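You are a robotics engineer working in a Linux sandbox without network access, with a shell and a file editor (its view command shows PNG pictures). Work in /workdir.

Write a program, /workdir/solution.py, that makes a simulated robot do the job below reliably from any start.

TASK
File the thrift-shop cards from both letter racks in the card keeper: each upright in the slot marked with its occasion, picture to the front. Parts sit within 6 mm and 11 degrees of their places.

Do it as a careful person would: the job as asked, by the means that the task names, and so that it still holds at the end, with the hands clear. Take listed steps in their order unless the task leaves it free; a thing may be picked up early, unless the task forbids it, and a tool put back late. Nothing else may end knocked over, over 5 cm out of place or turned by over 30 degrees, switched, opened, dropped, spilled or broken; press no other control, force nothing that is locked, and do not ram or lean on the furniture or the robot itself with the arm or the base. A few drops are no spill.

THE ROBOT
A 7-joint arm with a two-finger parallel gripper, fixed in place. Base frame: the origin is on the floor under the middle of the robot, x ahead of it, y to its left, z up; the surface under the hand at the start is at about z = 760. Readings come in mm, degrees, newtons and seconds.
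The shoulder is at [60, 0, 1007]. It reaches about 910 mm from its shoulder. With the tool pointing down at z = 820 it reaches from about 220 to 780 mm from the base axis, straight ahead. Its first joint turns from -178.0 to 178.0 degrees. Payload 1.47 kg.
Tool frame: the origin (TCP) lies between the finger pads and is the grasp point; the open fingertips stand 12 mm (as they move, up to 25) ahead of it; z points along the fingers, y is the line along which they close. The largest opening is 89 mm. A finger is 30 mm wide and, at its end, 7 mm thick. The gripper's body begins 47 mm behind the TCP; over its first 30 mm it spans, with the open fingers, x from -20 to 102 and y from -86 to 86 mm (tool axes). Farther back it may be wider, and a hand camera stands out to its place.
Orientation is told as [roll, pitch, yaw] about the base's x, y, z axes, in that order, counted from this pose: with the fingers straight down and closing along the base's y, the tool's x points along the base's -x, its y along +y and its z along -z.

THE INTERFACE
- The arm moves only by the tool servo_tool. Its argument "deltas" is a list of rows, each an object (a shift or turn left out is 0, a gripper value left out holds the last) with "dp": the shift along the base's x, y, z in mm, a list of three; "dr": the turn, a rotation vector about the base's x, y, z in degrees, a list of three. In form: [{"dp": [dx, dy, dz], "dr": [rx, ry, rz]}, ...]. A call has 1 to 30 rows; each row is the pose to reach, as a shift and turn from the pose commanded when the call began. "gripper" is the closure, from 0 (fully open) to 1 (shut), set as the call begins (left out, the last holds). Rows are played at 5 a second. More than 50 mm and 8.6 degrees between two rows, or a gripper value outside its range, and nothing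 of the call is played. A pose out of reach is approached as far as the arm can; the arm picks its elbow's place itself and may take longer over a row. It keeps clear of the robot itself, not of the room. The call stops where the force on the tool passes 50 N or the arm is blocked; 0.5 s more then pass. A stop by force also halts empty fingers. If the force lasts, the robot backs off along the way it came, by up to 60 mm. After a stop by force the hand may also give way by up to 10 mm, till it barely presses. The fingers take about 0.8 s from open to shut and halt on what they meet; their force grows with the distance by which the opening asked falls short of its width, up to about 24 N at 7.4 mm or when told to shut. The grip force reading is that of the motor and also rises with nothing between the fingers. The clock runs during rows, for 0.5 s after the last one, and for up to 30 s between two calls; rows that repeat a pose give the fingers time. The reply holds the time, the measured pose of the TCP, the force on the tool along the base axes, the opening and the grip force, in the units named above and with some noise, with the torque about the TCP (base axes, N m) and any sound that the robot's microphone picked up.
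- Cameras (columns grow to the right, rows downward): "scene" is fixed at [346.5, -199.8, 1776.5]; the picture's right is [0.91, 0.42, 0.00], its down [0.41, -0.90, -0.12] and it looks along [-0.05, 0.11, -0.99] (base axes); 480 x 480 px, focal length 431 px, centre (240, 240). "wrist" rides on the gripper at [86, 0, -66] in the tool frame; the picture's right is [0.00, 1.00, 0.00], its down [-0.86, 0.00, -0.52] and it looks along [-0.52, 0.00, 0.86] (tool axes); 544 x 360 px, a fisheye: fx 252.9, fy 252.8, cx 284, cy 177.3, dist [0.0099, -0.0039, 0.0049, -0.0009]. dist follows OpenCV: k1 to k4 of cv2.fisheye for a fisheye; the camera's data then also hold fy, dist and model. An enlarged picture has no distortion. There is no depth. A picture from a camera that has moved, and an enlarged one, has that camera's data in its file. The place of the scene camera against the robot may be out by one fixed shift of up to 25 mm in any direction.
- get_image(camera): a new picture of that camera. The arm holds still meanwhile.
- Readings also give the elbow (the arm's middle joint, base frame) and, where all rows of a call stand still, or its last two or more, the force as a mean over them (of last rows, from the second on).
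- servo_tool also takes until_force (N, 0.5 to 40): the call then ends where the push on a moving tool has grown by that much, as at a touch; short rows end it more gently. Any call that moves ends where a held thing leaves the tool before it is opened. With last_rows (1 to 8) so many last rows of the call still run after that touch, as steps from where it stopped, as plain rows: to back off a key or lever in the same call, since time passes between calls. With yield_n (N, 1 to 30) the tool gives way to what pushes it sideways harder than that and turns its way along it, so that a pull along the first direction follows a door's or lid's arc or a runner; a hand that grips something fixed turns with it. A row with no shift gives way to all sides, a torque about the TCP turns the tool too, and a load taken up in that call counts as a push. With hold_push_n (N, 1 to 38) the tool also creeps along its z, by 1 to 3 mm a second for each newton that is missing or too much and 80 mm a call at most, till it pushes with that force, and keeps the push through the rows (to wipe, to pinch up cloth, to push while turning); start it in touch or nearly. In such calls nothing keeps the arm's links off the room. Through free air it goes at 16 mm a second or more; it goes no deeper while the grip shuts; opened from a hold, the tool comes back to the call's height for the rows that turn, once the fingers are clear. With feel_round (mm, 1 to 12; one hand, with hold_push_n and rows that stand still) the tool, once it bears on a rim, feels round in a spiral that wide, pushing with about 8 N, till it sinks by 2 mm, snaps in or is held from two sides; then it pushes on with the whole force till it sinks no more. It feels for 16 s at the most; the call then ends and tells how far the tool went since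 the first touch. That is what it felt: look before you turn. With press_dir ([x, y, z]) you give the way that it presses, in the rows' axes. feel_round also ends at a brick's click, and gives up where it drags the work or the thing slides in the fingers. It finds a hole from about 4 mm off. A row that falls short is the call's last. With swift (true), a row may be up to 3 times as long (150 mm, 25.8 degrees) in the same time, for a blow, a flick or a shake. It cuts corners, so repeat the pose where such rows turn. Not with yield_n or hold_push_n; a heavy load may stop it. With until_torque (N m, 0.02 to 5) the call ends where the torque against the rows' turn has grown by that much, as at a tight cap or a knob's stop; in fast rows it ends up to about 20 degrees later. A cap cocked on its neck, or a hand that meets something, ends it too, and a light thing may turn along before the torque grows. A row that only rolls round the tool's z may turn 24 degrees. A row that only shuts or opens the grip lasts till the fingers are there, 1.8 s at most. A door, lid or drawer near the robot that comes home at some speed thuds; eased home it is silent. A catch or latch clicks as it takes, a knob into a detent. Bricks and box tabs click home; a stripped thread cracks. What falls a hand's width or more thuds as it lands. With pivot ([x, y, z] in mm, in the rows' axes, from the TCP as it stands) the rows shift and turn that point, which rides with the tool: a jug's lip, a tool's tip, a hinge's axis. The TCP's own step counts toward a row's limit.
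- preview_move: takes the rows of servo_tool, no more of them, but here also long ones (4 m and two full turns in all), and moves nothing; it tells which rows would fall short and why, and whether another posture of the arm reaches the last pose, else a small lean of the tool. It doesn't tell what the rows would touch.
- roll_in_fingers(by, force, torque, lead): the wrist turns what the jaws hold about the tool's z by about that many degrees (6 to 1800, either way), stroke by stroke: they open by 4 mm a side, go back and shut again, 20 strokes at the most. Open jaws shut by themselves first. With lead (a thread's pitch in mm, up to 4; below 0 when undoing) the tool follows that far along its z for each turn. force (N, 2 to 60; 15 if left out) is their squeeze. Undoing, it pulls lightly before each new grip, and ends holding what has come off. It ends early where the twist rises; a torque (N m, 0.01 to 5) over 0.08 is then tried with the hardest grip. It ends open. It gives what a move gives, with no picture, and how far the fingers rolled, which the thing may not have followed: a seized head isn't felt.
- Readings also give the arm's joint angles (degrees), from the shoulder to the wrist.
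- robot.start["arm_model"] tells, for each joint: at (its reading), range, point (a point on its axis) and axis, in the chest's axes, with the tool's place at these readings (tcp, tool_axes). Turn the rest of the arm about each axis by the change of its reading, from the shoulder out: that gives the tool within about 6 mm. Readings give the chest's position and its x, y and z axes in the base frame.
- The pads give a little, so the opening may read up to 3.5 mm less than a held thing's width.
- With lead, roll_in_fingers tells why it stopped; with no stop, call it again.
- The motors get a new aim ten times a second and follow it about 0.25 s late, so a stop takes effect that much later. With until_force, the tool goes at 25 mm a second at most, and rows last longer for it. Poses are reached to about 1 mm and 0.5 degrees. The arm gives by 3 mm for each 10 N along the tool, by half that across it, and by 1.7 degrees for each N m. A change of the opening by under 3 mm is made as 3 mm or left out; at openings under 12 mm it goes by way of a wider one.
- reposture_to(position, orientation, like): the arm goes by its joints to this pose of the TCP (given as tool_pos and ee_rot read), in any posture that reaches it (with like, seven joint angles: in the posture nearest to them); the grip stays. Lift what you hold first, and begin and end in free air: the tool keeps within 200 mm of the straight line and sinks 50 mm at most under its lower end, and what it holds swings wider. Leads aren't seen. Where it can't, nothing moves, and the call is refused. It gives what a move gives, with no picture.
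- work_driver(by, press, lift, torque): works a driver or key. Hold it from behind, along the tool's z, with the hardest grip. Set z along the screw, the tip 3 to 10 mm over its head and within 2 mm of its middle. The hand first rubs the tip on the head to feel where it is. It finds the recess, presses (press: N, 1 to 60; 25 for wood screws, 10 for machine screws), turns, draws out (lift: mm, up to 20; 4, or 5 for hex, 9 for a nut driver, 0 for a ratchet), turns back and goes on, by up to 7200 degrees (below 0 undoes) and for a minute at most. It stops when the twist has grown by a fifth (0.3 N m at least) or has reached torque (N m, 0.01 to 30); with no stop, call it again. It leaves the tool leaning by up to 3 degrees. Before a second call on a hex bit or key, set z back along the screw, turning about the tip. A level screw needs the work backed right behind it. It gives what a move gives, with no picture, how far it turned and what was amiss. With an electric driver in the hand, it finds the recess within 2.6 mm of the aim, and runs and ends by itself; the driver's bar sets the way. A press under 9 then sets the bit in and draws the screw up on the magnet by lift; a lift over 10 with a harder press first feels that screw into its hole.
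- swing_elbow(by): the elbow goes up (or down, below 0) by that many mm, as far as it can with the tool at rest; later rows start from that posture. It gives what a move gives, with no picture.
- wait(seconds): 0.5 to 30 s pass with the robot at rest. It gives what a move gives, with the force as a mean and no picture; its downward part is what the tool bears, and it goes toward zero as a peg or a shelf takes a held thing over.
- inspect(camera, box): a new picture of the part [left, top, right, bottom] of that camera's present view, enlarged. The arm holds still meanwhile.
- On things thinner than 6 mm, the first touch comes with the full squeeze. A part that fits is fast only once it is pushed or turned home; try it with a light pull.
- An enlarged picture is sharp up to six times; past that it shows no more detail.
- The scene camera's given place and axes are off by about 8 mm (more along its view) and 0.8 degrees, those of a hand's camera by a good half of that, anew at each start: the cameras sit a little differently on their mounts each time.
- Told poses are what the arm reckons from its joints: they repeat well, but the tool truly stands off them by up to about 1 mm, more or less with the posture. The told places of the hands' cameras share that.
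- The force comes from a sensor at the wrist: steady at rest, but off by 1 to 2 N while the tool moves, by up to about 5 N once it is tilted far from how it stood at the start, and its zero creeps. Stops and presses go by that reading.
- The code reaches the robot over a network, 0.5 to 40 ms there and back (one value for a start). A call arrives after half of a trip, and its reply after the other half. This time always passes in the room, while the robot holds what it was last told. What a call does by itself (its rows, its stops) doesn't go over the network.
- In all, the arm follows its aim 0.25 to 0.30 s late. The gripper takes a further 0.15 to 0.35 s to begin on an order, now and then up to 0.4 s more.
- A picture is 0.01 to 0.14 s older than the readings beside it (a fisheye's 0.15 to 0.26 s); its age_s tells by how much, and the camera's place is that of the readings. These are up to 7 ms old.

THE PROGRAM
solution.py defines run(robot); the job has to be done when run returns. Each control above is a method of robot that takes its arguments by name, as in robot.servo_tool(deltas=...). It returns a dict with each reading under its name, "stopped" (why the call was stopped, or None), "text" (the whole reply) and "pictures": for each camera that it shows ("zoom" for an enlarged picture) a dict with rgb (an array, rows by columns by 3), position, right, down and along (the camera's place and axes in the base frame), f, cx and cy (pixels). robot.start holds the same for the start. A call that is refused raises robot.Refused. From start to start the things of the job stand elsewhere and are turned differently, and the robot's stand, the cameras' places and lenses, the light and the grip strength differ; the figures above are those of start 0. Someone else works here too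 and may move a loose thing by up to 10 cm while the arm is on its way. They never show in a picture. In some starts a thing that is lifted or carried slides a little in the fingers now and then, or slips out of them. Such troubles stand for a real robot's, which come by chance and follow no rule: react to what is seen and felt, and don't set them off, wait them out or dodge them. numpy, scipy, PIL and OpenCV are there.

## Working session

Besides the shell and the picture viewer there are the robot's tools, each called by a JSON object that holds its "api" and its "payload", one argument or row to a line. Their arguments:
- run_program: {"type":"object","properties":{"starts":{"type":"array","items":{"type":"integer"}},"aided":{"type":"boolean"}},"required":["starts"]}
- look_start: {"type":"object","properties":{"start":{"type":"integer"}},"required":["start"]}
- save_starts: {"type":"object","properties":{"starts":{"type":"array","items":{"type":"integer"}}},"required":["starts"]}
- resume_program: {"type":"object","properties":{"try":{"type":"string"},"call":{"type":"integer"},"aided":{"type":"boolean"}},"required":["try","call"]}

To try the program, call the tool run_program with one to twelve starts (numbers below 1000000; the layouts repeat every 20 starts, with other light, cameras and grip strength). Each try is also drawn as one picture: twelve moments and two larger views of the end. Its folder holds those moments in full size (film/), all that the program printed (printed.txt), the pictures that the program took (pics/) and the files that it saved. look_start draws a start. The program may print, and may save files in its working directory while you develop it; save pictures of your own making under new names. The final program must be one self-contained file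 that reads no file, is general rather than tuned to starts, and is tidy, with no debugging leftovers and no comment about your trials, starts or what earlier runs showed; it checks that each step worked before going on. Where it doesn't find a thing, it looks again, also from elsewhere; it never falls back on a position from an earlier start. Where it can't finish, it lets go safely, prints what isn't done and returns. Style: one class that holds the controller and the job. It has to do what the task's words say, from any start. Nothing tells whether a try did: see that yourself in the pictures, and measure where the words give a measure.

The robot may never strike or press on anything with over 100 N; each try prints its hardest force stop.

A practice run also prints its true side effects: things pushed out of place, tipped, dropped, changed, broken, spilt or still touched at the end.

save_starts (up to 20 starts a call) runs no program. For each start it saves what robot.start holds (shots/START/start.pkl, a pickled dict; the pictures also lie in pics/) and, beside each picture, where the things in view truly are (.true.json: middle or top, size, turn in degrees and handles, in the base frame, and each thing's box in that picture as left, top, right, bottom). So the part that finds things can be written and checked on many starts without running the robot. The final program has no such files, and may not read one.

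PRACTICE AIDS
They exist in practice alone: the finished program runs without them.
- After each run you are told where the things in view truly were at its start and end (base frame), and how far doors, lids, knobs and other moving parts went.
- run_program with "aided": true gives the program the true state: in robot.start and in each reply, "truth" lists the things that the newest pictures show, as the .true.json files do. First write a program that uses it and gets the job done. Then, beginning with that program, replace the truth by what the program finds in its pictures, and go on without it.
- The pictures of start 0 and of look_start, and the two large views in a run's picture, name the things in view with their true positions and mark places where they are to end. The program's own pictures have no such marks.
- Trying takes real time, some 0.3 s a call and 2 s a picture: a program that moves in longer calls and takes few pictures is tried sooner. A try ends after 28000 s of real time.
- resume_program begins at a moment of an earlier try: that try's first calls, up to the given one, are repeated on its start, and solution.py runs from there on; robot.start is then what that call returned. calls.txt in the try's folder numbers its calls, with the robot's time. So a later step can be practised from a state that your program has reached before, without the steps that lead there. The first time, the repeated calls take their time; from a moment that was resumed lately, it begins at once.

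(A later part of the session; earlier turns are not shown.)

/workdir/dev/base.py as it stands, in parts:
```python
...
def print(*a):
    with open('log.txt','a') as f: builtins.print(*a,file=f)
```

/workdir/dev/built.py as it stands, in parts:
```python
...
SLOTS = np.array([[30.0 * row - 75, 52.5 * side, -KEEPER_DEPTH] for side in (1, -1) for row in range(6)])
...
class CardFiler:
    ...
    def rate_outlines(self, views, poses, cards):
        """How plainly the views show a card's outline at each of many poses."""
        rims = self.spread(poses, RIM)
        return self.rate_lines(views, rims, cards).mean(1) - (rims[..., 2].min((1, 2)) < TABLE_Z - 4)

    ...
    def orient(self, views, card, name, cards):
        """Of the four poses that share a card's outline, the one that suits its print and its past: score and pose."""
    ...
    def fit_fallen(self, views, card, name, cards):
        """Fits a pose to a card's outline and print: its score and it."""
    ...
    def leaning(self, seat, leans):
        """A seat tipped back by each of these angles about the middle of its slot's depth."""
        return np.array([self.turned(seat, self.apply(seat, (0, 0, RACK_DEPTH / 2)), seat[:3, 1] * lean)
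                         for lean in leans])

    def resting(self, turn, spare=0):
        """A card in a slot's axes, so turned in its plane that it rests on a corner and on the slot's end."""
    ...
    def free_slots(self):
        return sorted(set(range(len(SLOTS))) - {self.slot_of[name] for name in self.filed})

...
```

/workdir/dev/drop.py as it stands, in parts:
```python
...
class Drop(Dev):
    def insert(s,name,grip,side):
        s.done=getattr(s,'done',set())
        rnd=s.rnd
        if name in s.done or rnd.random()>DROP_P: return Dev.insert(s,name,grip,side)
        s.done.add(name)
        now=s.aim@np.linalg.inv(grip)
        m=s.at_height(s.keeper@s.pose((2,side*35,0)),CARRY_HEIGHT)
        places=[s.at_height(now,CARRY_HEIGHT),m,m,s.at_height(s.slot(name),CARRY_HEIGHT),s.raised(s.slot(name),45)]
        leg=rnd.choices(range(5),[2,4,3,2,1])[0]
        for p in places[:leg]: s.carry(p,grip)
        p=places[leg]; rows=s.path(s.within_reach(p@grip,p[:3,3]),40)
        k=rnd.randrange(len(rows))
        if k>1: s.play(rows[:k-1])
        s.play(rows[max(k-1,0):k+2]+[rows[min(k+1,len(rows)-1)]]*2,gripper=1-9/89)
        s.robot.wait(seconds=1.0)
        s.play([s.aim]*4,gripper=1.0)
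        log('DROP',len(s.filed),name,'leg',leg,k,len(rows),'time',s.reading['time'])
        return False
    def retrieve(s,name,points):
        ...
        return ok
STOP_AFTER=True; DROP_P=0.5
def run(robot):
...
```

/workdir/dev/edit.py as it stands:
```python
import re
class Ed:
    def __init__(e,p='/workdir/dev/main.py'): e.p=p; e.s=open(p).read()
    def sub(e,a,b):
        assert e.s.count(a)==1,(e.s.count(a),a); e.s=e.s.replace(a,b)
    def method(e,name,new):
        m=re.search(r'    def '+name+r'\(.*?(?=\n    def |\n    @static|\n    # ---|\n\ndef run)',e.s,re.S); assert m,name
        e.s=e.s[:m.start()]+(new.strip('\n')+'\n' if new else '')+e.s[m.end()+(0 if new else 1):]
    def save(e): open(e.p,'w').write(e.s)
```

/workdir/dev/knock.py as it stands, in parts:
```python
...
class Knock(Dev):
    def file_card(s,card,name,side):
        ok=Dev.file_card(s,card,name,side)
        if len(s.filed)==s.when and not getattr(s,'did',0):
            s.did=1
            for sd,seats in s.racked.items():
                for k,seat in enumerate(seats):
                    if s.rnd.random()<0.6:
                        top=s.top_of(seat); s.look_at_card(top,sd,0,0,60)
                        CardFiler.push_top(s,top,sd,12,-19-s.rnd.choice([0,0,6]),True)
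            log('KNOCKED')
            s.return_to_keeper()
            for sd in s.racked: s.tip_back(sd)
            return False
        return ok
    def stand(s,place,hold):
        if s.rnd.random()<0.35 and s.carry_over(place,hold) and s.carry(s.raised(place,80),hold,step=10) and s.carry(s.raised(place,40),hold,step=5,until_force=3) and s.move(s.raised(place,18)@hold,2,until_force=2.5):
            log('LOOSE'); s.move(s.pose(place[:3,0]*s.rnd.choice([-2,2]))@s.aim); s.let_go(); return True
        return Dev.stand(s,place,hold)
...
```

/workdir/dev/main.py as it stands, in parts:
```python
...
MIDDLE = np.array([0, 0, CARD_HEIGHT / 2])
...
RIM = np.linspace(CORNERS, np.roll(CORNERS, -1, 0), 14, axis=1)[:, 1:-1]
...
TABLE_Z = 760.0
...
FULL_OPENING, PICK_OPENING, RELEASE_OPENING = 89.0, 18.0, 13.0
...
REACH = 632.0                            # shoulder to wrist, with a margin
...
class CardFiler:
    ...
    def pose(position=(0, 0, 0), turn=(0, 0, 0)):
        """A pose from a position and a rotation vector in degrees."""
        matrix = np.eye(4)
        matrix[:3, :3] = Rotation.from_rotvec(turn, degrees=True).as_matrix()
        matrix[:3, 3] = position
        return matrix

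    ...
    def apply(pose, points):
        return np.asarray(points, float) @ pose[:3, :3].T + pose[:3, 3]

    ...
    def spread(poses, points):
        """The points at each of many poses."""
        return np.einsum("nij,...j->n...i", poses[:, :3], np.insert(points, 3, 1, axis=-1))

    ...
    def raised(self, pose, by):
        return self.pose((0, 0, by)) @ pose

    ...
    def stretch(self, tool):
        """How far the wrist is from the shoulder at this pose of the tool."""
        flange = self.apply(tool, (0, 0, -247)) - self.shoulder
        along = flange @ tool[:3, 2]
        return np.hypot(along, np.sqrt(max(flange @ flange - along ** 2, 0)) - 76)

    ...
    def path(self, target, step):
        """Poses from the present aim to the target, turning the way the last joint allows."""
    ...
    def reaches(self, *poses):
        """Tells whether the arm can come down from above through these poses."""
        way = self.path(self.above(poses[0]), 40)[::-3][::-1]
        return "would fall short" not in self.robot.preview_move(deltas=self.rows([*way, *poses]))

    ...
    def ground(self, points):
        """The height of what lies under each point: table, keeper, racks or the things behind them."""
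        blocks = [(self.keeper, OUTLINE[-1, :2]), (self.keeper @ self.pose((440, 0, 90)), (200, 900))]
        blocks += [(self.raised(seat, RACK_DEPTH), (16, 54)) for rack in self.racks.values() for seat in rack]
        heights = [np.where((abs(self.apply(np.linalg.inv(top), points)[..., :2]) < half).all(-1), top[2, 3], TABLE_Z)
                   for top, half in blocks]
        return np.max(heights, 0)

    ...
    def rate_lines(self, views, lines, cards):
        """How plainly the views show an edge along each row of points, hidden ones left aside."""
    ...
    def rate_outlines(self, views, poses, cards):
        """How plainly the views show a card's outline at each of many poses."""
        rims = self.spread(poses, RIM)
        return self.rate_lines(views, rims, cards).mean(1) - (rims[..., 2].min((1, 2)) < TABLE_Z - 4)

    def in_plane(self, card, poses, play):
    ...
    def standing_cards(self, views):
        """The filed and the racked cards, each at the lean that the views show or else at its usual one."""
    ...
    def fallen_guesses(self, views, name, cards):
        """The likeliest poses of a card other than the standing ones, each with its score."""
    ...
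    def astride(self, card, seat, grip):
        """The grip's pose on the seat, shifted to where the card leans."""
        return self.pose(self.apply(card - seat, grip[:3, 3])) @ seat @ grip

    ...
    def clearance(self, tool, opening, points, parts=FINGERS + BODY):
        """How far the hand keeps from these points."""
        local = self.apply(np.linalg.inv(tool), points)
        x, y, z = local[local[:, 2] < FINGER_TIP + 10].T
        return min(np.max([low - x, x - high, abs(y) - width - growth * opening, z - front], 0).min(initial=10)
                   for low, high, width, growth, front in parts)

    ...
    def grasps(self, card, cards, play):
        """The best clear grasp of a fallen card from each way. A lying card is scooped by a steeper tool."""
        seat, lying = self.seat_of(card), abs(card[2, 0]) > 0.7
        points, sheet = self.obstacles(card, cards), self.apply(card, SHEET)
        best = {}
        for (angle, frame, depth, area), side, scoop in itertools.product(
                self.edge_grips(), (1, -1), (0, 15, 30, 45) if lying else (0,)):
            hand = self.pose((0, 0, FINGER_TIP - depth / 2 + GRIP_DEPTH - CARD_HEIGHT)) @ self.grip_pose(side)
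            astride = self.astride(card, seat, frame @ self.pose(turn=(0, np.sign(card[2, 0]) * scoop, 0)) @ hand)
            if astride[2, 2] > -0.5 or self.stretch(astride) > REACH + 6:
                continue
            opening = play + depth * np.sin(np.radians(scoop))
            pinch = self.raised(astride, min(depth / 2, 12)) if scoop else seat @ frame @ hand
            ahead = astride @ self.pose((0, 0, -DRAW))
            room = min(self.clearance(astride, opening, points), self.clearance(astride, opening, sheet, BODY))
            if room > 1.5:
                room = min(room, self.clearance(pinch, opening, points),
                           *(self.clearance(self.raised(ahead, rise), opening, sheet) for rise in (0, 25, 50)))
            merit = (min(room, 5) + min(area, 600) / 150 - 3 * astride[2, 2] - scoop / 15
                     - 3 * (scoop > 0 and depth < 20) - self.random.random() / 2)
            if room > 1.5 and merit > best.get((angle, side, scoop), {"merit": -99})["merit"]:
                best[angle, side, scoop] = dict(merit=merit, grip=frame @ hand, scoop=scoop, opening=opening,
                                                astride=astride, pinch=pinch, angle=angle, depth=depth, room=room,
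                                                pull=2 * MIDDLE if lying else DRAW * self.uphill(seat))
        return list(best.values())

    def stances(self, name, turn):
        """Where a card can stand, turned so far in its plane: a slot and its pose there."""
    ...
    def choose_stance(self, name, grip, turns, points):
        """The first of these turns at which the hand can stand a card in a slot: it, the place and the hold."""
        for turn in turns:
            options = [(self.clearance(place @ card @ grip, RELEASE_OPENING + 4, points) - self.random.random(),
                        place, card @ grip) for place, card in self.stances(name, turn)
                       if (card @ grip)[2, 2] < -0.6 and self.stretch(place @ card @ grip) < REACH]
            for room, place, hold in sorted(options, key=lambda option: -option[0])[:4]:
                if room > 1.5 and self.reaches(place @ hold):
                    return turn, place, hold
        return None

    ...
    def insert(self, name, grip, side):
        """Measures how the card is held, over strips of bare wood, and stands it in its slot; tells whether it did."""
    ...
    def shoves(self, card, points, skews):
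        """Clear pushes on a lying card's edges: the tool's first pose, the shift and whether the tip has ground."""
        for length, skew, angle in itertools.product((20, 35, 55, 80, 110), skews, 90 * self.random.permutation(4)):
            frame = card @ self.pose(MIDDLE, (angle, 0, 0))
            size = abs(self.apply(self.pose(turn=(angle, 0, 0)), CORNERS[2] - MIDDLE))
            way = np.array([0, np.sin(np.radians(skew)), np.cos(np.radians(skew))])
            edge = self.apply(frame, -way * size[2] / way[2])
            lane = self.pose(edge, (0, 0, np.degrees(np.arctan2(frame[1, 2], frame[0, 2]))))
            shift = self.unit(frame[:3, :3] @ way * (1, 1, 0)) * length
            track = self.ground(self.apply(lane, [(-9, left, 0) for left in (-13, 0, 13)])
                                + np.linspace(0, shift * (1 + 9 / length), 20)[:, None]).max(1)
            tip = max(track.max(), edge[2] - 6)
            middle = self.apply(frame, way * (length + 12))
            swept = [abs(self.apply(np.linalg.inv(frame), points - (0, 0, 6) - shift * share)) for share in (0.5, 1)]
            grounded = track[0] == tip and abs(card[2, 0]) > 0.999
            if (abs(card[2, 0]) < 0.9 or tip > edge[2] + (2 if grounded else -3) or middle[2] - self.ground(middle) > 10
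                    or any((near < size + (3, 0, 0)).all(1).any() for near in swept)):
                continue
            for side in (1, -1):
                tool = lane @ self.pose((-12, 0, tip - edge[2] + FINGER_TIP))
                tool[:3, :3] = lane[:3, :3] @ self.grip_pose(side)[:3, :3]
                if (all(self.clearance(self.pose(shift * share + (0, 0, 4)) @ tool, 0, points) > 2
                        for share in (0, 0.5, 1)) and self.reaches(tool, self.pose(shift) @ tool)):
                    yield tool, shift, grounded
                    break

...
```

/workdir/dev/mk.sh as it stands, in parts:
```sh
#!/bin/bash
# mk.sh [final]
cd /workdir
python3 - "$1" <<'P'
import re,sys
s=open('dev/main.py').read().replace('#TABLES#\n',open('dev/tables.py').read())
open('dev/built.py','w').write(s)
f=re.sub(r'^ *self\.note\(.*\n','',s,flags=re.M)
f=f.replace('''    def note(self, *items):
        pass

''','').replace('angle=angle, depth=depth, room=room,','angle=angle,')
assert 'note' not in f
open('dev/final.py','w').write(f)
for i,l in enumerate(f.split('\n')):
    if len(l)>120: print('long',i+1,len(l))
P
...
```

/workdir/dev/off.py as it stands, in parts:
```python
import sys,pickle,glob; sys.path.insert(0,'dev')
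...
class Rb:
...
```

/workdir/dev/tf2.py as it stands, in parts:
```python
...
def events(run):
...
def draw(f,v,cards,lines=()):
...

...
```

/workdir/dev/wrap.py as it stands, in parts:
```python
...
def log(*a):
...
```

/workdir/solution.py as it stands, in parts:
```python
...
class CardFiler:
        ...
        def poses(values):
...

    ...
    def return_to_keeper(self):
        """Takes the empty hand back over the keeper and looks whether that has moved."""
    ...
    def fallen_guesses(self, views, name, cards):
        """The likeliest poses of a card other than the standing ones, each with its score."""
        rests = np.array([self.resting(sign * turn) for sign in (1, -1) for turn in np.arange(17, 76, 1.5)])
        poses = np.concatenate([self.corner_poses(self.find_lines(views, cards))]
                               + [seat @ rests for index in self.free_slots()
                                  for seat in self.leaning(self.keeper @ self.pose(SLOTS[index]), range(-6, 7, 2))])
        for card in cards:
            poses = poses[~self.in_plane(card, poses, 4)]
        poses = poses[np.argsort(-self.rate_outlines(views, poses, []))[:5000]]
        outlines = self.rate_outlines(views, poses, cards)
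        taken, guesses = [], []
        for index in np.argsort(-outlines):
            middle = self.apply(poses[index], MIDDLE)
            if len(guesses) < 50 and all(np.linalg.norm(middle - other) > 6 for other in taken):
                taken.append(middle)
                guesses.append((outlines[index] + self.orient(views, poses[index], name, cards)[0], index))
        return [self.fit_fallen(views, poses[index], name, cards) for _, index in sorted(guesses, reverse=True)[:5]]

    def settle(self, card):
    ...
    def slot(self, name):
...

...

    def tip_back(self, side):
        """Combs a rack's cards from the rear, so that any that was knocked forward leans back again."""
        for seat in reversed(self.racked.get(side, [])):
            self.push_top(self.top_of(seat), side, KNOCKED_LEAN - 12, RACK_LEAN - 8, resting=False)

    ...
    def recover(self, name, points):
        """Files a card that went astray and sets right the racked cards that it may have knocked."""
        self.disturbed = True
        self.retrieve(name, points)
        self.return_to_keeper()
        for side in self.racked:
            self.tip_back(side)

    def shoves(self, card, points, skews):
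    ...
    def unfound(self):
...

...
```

View /workdir/pics/m.png

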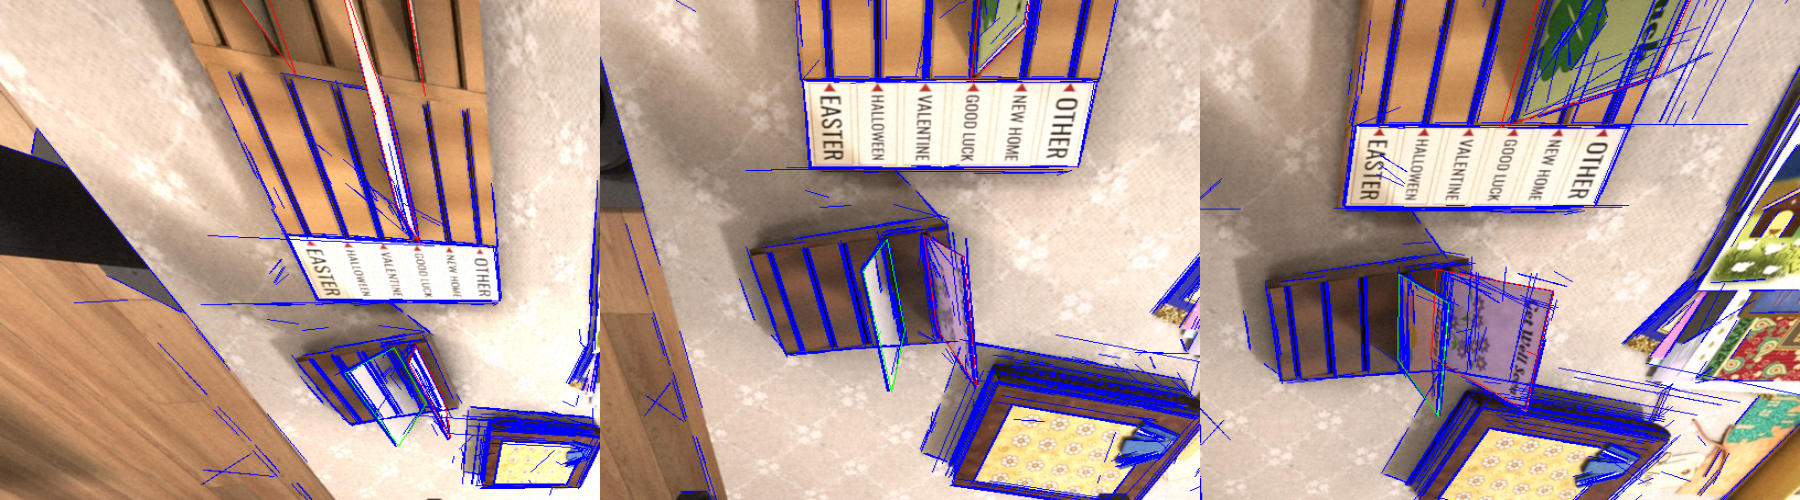

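```bash
cd /workdir && cat > dev/e28.py <<'P'
from edit import *
e=Ed()
e.sub('''        rims = self.spread(poses, RIM)
        return self.rate_lines(views, rims, cards).mean(1) - (rims[..., 2].min((1, 2)) < TABLE_Z - 4)
''','''        rims, middles = self.spread(poses, RIM), self.spread(poses, MIDDLE)
        buried = (rims[..., 2].min((1, 2)) < TABLE_Z - 4) | (middles[:, 2] < self.ground(middles) - 2)
        return self.rate_lines(views, rims, cards).mean(1) - buried
''')
e.sub('''            pinch = self.raised(astride, min(depth / 2, 12)) if scoop else seat @ frame @ hand
''','''            pinch = (astride @ self.pose((0, np.sign(astride[2, 1]) * (play / 2 + 2), 0)) if scoop
                     else seat @ frame @ hand)
''')
e.sub('''            merit = (min(room, 5) + min(area, 600) / 150 - 3 * astride[2, 2] - scoop / 15
                     - 3 * (scoop > 0 and depth < 20) - self.random.random() / 2)
''','''            merit = min(room, 5) + min(area, 600) / 150 - 3 * astride[2, 2] - scoop / 12 - self.random.random() / 2
''')
e.sub('''            options = [(self.clearance(place @ card @ grip, RELEASE_OPENING + 4, points) - self.random.random(),
                        place, card @ grip) for place, card in self.stances(name, turn)
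                       if (card @ grip)[2, 2] < -0.6 and self.stretch(place @ card @ grip) < REACH]
            for room, place, hold in sorted(options, key=lambda option: -option[0])[:4]:
                if room > 1.5 and self.reaches(place @ hold):
                    return turn, place, hold
''','''            options = [(self.clearance(place @ card @ grip, RELEASE_OPENING + 4 if turn else 3, points),
                        2 * card[0, 0] + self.random.random(), place, card @ grip)
                       for place, card in self.stances(name, turn)
                       if (card @ grip)[2, 2] < -0.6 and self.stretch(place @ card @ grip) < REACH]
            for room, _, place, hold in sorted(options, key=lambda option: -option[0] - option[1])[:5]:
                if room > 1.5 and self.reaches(place @ hold):
                    return turn, place, hold
''')
e.sub("if (abs(card[2, 0]) < 0.9 or tip > edge[2] + (2 if grounded else -3) or middle[2] - self.ground(middle) > 10",
      "if (abs(card[2, 0]) < 0.97 or tip > edge[2] + (2 if grounded else -3) or middle[2] - self.ground(middle) > 10")
e.save()
P
cp dev/main.py dev/main_v5.py; cd dev && python3 e28.py && cd .. && bash dev/mk.sh
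cat > dev/t56.py <<'P'
import sys; sys.path.insert(0,'dev')
from tf2 import *
for run in sys.argv[1:]:
  for k,(f,st,wide,close,t) in enumerate(events(run)):
    if t is None or ('200' in run and k>11): continue
    name=st['name']; cards=f.standing_cards(wide); f.notes=[]
    G=sorted(f.fallen_guesses(wide,name,cards),key=lambda g:-g[0])
    d=[np.linalg.norm(f.apply(g[1],MIDDLE)-t['centre']) for g in G]
    rank=next((i for i,x in enumerate(d) if x<8),None)
    print(run[-3:],k,name,'tilt',t['tilt'],'rank',rank,'true',rank is not None and round(G[rank][0],2),'false',max([round(g[0],2) for g,x in zip(G,d) if x>15],default=0),flush=True)
P
(python3 dev/t56.py runs/032_start20[0257] > /tmp/a.txt 2>&1 &  python3 dev/t56.py runs/032_start209 runs/032_start21* > /tmp/b.txt 2>&1; wait); cat /tmp/a.txt /tmp/b.txt
```

```text
long 1230 121
Still running in the background as job /tmp/bash_jobs.1000/85208348b211 (pid 9177).
```

```bash
cat /tmp/a.txt /tmp/b.txt | cut -c1-100
```

```text
200 0 halloween tilt 17 rank 0 true 1.1 false 0.48
200 1 thank-you tilt 3 rank 0 true 0.99 false 0.43
200 2 new home tilt 17 rank 0 true 1.11 false 0.46
200 3 valentine tilt 17 rank 0 true 1.02 false 0.37
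200 4 wedding tilt 51 rank 0 true 1.01 false 0.44
200 5 wedding tilt 26 rank 0 true 0.88 false 0.4
200 6 good luck tilt 90 rank 0 true 1.15 false 0.34
200 7 good luck tilt 23 rank 0 true 1.13 false 0.5
200 8 birthday tilt 13 rank 0 true 1.25 false 0.36
200 9 easter tilt 18 rank 0 true 1.28 false 0.37
200 10 easter tilt 25 rank 0 true 1.04 false 0.55
200 11 easter tilt 25 rank 0 true 0.84 false 0.49
202 0 wedding tilt 15 rank 0 true 0.77 false 0.49
202 1 wedding tilt 19 rank 0 true 0.87 false 0.35
202 2 easter tilt 5 rank 1 true 0.37 false 0.39
202 3 easter tilt 5 rank None true False false 0.42
202 4 easter tilt 5 rank 2 true 0.34 false 0.37
202 5 halloween tilt 90 rank 0 true 1.1 false 0.98
202 6 halloween tilt 23 rank 0 true 1.0 false 0.4
202 7 halloween tilt 29 rank 0 true 0.48 false 0.32
202 8 new home tilt 12 rank 0 true 1.12 false 0.38
202 9 new home tilt 24 rank None true False false 0.4
202 10 new home tilt 24 rank None true False false 0.41
202 11 new home tilt 24 rank None true False false 0.58
205 0 halloween tilt 103 rank 0 true 1.31 false 0.97
205 1 halloween tilt 70 rank 0 true 1.04 false 0.39
205 2 christmas tilt 27 rank 0 true 1.25 false 0
205 3 wedding tilt 30 rank 0 true 1.2 false 0.56
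205 4 wedding tilt 30 rank 0 true 1.13 false 0.45
207 0 birthday tilt 114 rank 0 true 1.26 false 0.33
207 1 birthday tilt 110 rank 0 true 1.26 false 0.88
207 2 birthday tilt 107 rank 0 true 1.3 false 0.36
207 3 birthday tilt 90 rank 0 true 1.17 false 0.36
209 0 birthday tilt 90 rank 0 true 1.27 false 0.34
209 1 birthday tilt 29 rank 0 true 0.99 false 0.36
209 2 easter tilt 27 rank 0 true 1.22 false 0.46
209 3 easter tilt 20 rank 0 true 0.82 false 0.46
209 4 valentine tilt 18 rank 0 true 0.99 false 0.43
211 0 halloween tilt 90 rank 0 true 1.37 false 0.55
211 1 halloween tilt 28 rank 0 true 1.03 false 0
211 2 thank-you tilt 18 rank 0 true 0.97 false 0.49
211 3 christmas tilt 90 rank 0 true 1.13 false 0
211 4 christmas tilt 67 rank 0 true 1.02 false 0.53
211 5 valentine tilt 30 rank 0 true 1.05 false 0.38
211 6 valentine tilt 25 rank 0 true 0.97 false 0.29
211 7 wedding tilt 19 rank 0 true 1.18 false 0.71
211 8 get-well tilt 15 rank 0 true 1.07 false 0.32
213 0 wedding tilt 87 rank 0 true 1.08 false 0.59
213 1 wedding tilt 107 rank 0 true 0.78 false 0.53
213 2 wedding tilt 24 rank 0 true 0.85 false 0.36
213 3 good luck tilt 90 rank 0 true 1.17 false 0.53
213 4 good luck tilt 90 rank 0 true 1.25 false 0.55
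213 5 good luck tilt 67 rank 0 true 0.94 false 0.48
213 6 easter tilt 17 rank 0 true 1.22 false 0.46
213 7 halloween tilt 13 rank 0 true 1.19 false 0.51
213 8 valentine tilt 9 rank 0 true 0.64 false 0.29
216 0 wedding tilt 112 rank 0 true 1.3 false 0.5
216 1 wedding tilt 109 rank 0 true 1.28 false 0.73
216 2 wedding tilt 106 rank 0 true 1.27 false 0.34
```

```bash
cd /workdir && cat > dev/t57.py <<'P'
import sys; sys.path.insert(0,'dev')
from tf2 import *
run=sys.argv[1]; K=int(sys.argv[2])
for k,(f,st,wide,close,t) in enumerate(events(run)):
    if k!=K: continue
    name=st['name']; cards=f.standing_cards(wide)
    rests = np.array([f.resting(sign * turn) for sign in (1, -1) for turn in np.arange(17, 76, 1.5)])
    P=np.concatenate([seat @ rests for index in f.free_slots() for seat in f.leaning(f.keeper @ f.pose(SLOTS[index]), range(-6, 7, 2))])
    o=f.rate_outlines(wide,P,cards); d=np.linalg.norm(f.spread(P,MIDDLE)-t['centre'],axis=1)
    for i in np.argsort(-o)[:6]: print(round(o[i],2),round(d[i]),round(f.orient(wide,P[i],name,cards)[0],2))
    i=np.argmax(o-(d>6)); f.notes=[]
    s,c=f.fit_fallen(wide,P[i],name,cards); print(d[i],o[i],f.notes)
    cv2.imwrite('pics/m.png',np.hstack([cv2.resize(draw(f,v,[c]),(600,500)) for v in (wide[0],wide[2],wide[5])]))
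    break
P
python3 dev/t57.py runs/032_start202 9
```

```text
0.22 48 -0.11
0.21 78 -0.11
0.21 76 -0.11
0.21 76 -0.1
0.21 80 -0.11
0.21 81 -0.12
1.0963238131384567 0.05768415698123578 [('fallen', array([536.  , 464.66, 845.62]), np.float64(0.14253417786656716), np.float64(0.010913731144956565))]
```

```bash
cd /workdir && cat > dev/e29.py <<'P'
from edit import *
e=Ed()
e.sub('''        return [self.fit_fallen(views, poses[index], name, cards) for _, index in sorted(guesses, reverse=True)[:5]]
''','''        best = [poses[index] for _, index in sorted(guesses, reverse=True)[:5]]
        best += [self.parked[name]] if name in self.parked else []
        return [self.fit_fallen(views, pose, name, cards) for pose in best]
''')
e.sub('''    def tip_back(self, side):
        """Combs a rack's cards from the rear, so that any that was knocked forward leans back again."""
        for seat in reversed(self.racked.get(side, [])):
''','''    def tip_back(self, side, seats):
        """Combs these seats of a rack from the rear, so that a card that was knocked forward leans back again."""
        for seat in reversed(seats):
''')
e.sub('''        self.retrieve(name, points)
        self.return_to_keeper()
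        for side in self.racked:
            self.tip_back(side)
''','''        self.retrieve(name, points)
        self.return_to_keeper()
        for side, seats in (self.racks if name in self.unfound() else self.racked).items():
            self.tip_back(side, seats)
''')
e.sub('''            self.tip_back(side)
            return False''','''            self.tip_back(side, self.racked.get(side, []))
            return False''')
e.sub('''            if (abs(card[2, 0]) < 0.97 or tip > edge[2] + (2 if grounded else -3) or middle[2] - self.ground(middle) > 10
                    or any((near < size + (3, 0, 0)).all(1).any() for near in swept)):
''','''            blocked = any((near < size + (3, 0, 0)).all(1).any() for near in swept)
            if (blocked or abs(card[2, 0]) < 0.97 or tip > edge[2] + (2 if grounded else -3)
                    or middle[2] - self.ground(middle) > 10):
''')
e.save()
P
cd dev && python3 e29.py && cd .. && sed -i 's/for sd in s.racked: s.tip_back(sd)/for sd in s.racked: s.tip_back(sd,s.racked[sd])/' dev/knock.py && python3 - <<'P'
s=open('/workdir/dev/drop.py').read()
s=s.replace("        rnd=s.rnd\n","        rnd=s.rnd\n        if len(s.filed)>=MOST: s.stand(s.slot(name),grip); raise Dropped\n")
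s=s.replace("STOP_AFTER=True; DROP_P=0.5","STOP_AFTER=True; DROP_P=0.5; MOST=99")
open('/workdir/dev/drop.py','w').write(s)
P
bash dev/mk.sh; cat dev/drop.py >> solution.py; echo "MOST=3" >> solution.py
```

```text
(no output)
```

{"api": "run_program", "payload": {
  "starts": [216,207],
  "aided": true
}}

```text
start 216: the program ran to its end; ended at 682 s after 394 calls; force stops 0; side effects: haul easter is still touched; picture: runs/033_start216/film.png
truly, at the start (base frame, mm): small halloween card middle [184.0, 581.0, 829.0], turned -50.0 degrees; small thank-you card middle [207.0, 600.0, 835.0], turned -50.0 degrees; small new home card middle [230.0, 619.0, 841.0], turned -50.0 degrees; small christmas card middle [253.0, 639.0, 847.0], turned -50.0 degrees; small new baby card middle [276.0, 658.0, 853.0], turned -50.0 degrees; small valentine card middle [299.0, 677.0, 859.0], turned -50.0 degrees; small wedding card middle [567.0, 219.0, 829.0], turned -45.0 degrees; small good luck card middle [588.0, 240.0, 835.0], turned -45.0 degrees; small birthday card middle [609.0, 261.0, 841.0], turned -45.0 degrees; small easter card middle [630.0, 283.0, 847.0], turned -45.0 degrees; small get-well card middle [651.0, 304.0, 853.0], turned -45.0 degrees; short letter rack middle [605.0, 257.0, 786.0], turned -45.0 degrees; card keeper middle [438.0, 453.0, 776.0], turned -45.0 degrees
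truly, at the end (base frame, mm): small halloween card middle [184.0, 581.0, 829.0], turned -50.0 degrees; small thank-you card middle [207.0, 600.0, 835.0], turned -50.0 degrees; small new home card middle [230.0, 619.0, 841.0], turned -50.0 degrees; small christmas card middle [253.0, 639.0, 847.0], turned -50.0 degrees; small new baby card middle [276.0, 658.0, 853.0], turned -50.0 degrees; small valentine card middle [299.0, 677.0, 859.0], turned -50.0 degrees; small wedding card middle [434.0, 523.0, 831.0], turned -45.0 degrees; small good luck card middle [487.0, 428.0, 831.0], turned -45.0 degrees; small birthday card middle [370.0, 459.0, 831.0], turned -45.0 degrees; small easter card middle [423.0, 363.0, 868.0], turned -45.0 degrees; small get-well card middle [651.0, 304.0, 853.0], turned -45.0 degrees; card keeper middle [438.0, 453.0, 776.0], turned -45.0 degrees; short letter rack middle [605.0, 257.0, 786.0], turned -45.0 degrees; long letter rack middle [237.0, 625.0, 789.0], turned -50.0 degrees; front leaf of the bethlehem card middle [743.0, 547.0, 772.0], turned to -0.0 degrees (shut 0.0, open 180.0); bethlehem card middle [743.0, 547.0, 771.0], turned 46.0 degrees
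truly, parts that move: front leaf of the bethlehem card turns from 0 (shut) to 180 (open) degrees: -0 at the start, -0 to -0 on the way, -0 at the end; front leaf of the gold-bordered star card turns from 0 (shut) to 180 (open) degrees: -0 at the start, -0 to -0 on the way, -0 at the end; front leaf of the navy silent night card turns from 0 (shut) to 180 (open) degrees: -0 at the start, -0 to -0 on the way, -0 at the end; journal cover turns from 0 (shut) to 192 (open) degrees: -0 at the start, -0 to -0 on the way, -0 at the end; front leaf of the blue best-wishes card turns from 0 (shut) to 180 (open) degrees: -0 at the start, -0 to -0 on the way, -0 at the end; flap of the kraft envelope turns from 0 (shut) to 180 (open) degrees: -0 at the start, -0 to -0 on the way, -0 at the end; flap of the cream envelope turns from 0 (shut) to 180 (open) degrees: 0.3 at the start, 0.3 to 0.3 on the way, 0.3 at the end

start 207: the program ran to its end; ended at 580 s after 313 calls; force stops 0; side effects: none; picture: runs/033_start207/film.png
truly, at the start (base frame, mm): small halloween card middle [89.0, 482.0, 829.0], turned -45.0 degrees; small thank-you card middle [110.0, 504.0, 835.0], turned -45.0 degrees; small new home card middle [132.0, 525.0, 841.0], turned -45.0 degrees; small christmas card middle [153.0, 546.0, 847.0], turned -45.0 degrees; small new baby card middle [174.0, 568.0, 853.0], turned -45.0 degrees; small valentine card middle [195.0, 589.0, 859.0], turned -45.0 degrees; small wedding card middle [485.0, 135.0, 829.0], turned -45.0 degrees; small good luck card middle [507.0, 156.0, 835.0], turned -45.0 degrees; small birthday card middle [528.0, 177.0, 841.0], turned -45.0 degrees; small easter card middle [549.0, 198.0, 847.0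], turned -45.0 degrees; small get-well card middle [570.0, 219.0, 853.0], turned -45.0 degrees; short letter rack middle [524.0, 173.0, 786.0], turned -45.0 degrees; card keeper middle [368.0, 382.0, 776.0], turned -45.0 degrees; journal cover middle [790.0, 175.0, 799.0], turned to -0.0 degrees (shut 0.0, open 192.0); brown junk journal middle [799.0, 175.0, 779.0], turned -57.0 degrees; front leaf of the bethlehem card middle [673.0, 476.0, 772.0], turned to -0.0 degrees (shut 0.0, open 180.0)
truly, at the end (base frame, mm): small halloween card middle [89.0, 482.0, 829.0], turned -45.0 degrees; small thank-you card middle [110.0, 504.0, 835.0], turned -45.0 degrees; small new home card middle [132.0, 525.0, 841.0], turned -45.0 degrees; small christmas card middle [153.0, 546.0, 847.0], turned -45.0 degrees; small new baby card middle [174.0, 568.0, 853.0], turned -45.0 degrees; small valentine card middle [195.0, 589.0, 859.0], turned -45.0 degrees; small wedding card middle [360.0, 449.0, 831.0], turned -45.0 degrees; small good luck card middle [413.0, 354.0, 831.0], turned -45.0 degrees; small birthday card middle [298.0, 389.0, 831.0], turned -45.0 degrees; small easter card middle [353.0, 293.0, 831.0], turned -45.0 degrees; small get-well card middle [570.0, 219.0, 853.0], turned -45.0 degrees; card keeper middle [368.0, 382.0, 776.0], turned -45.0 degrees; short letter rack middle [524.0, 173.0, 786.0], turned -45.0 degrees; long letter rack middle [138.0, 532.0, 789.0], turned -45.0 degrees; front leaf of the bethlehem card middle [673.0, 476.0, 772.0], turned to -0.0 degrees (shut 0.0, open 180.0); bethlehem card middle [673.0, 476.0, 771.0], turned 46.0 degrees
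truly, parts that move: journal cover turns from 0 (shut) to 192 (open) degrees: -0 at the start, -0 to -0 on the way, -0 at the end; front leaf of the bethlehem card turns from 0 (shut) to 180 (open) degrees: -0 at the start, -0 to -0 on the way, -0 at the end; front leaf of the gold-bordered star card turns from 0 (shut) to 180 (open) degrees: -0 at the start, -0 to -0 on the way, -0 at the end; front leaf of the navy silent night card turns from 0 (shut) to 180 (open) degrees: -0 at the start, -0 to -0 on the way, -0 at the end; front leaf of the blue best-wishes card turns from 0 (shut) to 180 (open) degrees: -0 at the start, -0 to -0 on the way, -0 at the end
```

```bash
cd /workdir; cat > dev/dr.sh <<'P'
for r in "$@"; do echo $r; grep -E "^DROP|FALLEN|RETRIEVE|GIVEUP|shove|plan|^done|Error|PICK|left the tool" $r/log.txt | sed -E "s/np.float64\(([-0-9]+\.[0-9])[0-9]*\)/\1/g; s/ err .*\] / e /; s/'//g; s/\} ([0-9]+) .*/} \1/; s/ stopped in row.*/ LOST/; s/ +/ /g" | cut -c1-110; done
P
bash dev/dr.sh runs/033_*
```

```text
runs/033_start207
DROP 2 birthday leg 3 0 2 time 197.7
 FALLEN birthday true [-74.93 44.46 0.54] 90 e 90.0
 plan {merit: 7.3, angle: 0, depth: 16, room: 5.7, scoop: 30} 25
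 FALLEN birthday true [-12.48 59.95 51.54] 23 e 22.6
 plan {merit: 11.9, angle: -15, depth: 33, room: 10.0, scoop: 0} 0
RETRIEVE birthday True 416.8
done 3 579.8
runs/033_start216
DROP 0 wedding leg 3 1 2 time 70.1
 FALLEN wedding true [107.23 49.76 -6.52] 113 e 113.9
 plan {merit: 5.5, angle: -165, depth: 11, room: 5.3, scoop: 45} 120
 FALLEN wedding true [ -9.31 -15.95 43.48] 117 e 117.8
 plan {merit: 11.1, angle: -75, depth: 33, room: 9.4, scoop: 0} 25
 FALLEN wedding true [ 17.98 -44.36 51.48] 24 e 24.1
 plan {merit: 11.9, angle: -15, depth: 33, room: 9.9, scoop: 0} 0
RETRIEVE wedding True 378.0
done 3 681.6
```

```bash
cd /workdir; sed -i 's/\[2,4,3,2,1\]/WEIGHTS/; s/MOST=99/MOST=99; WEIGHTS=[2,4,3,2,1]/' dev/drop.py; bash dev/mk.sh; cat dev/drop.py >> solution.py; echo "MOST=3; DROP_P=1; WEIGHTS=[1,4,3,3,0]" >> solution.py
```

```text
(no output)
```

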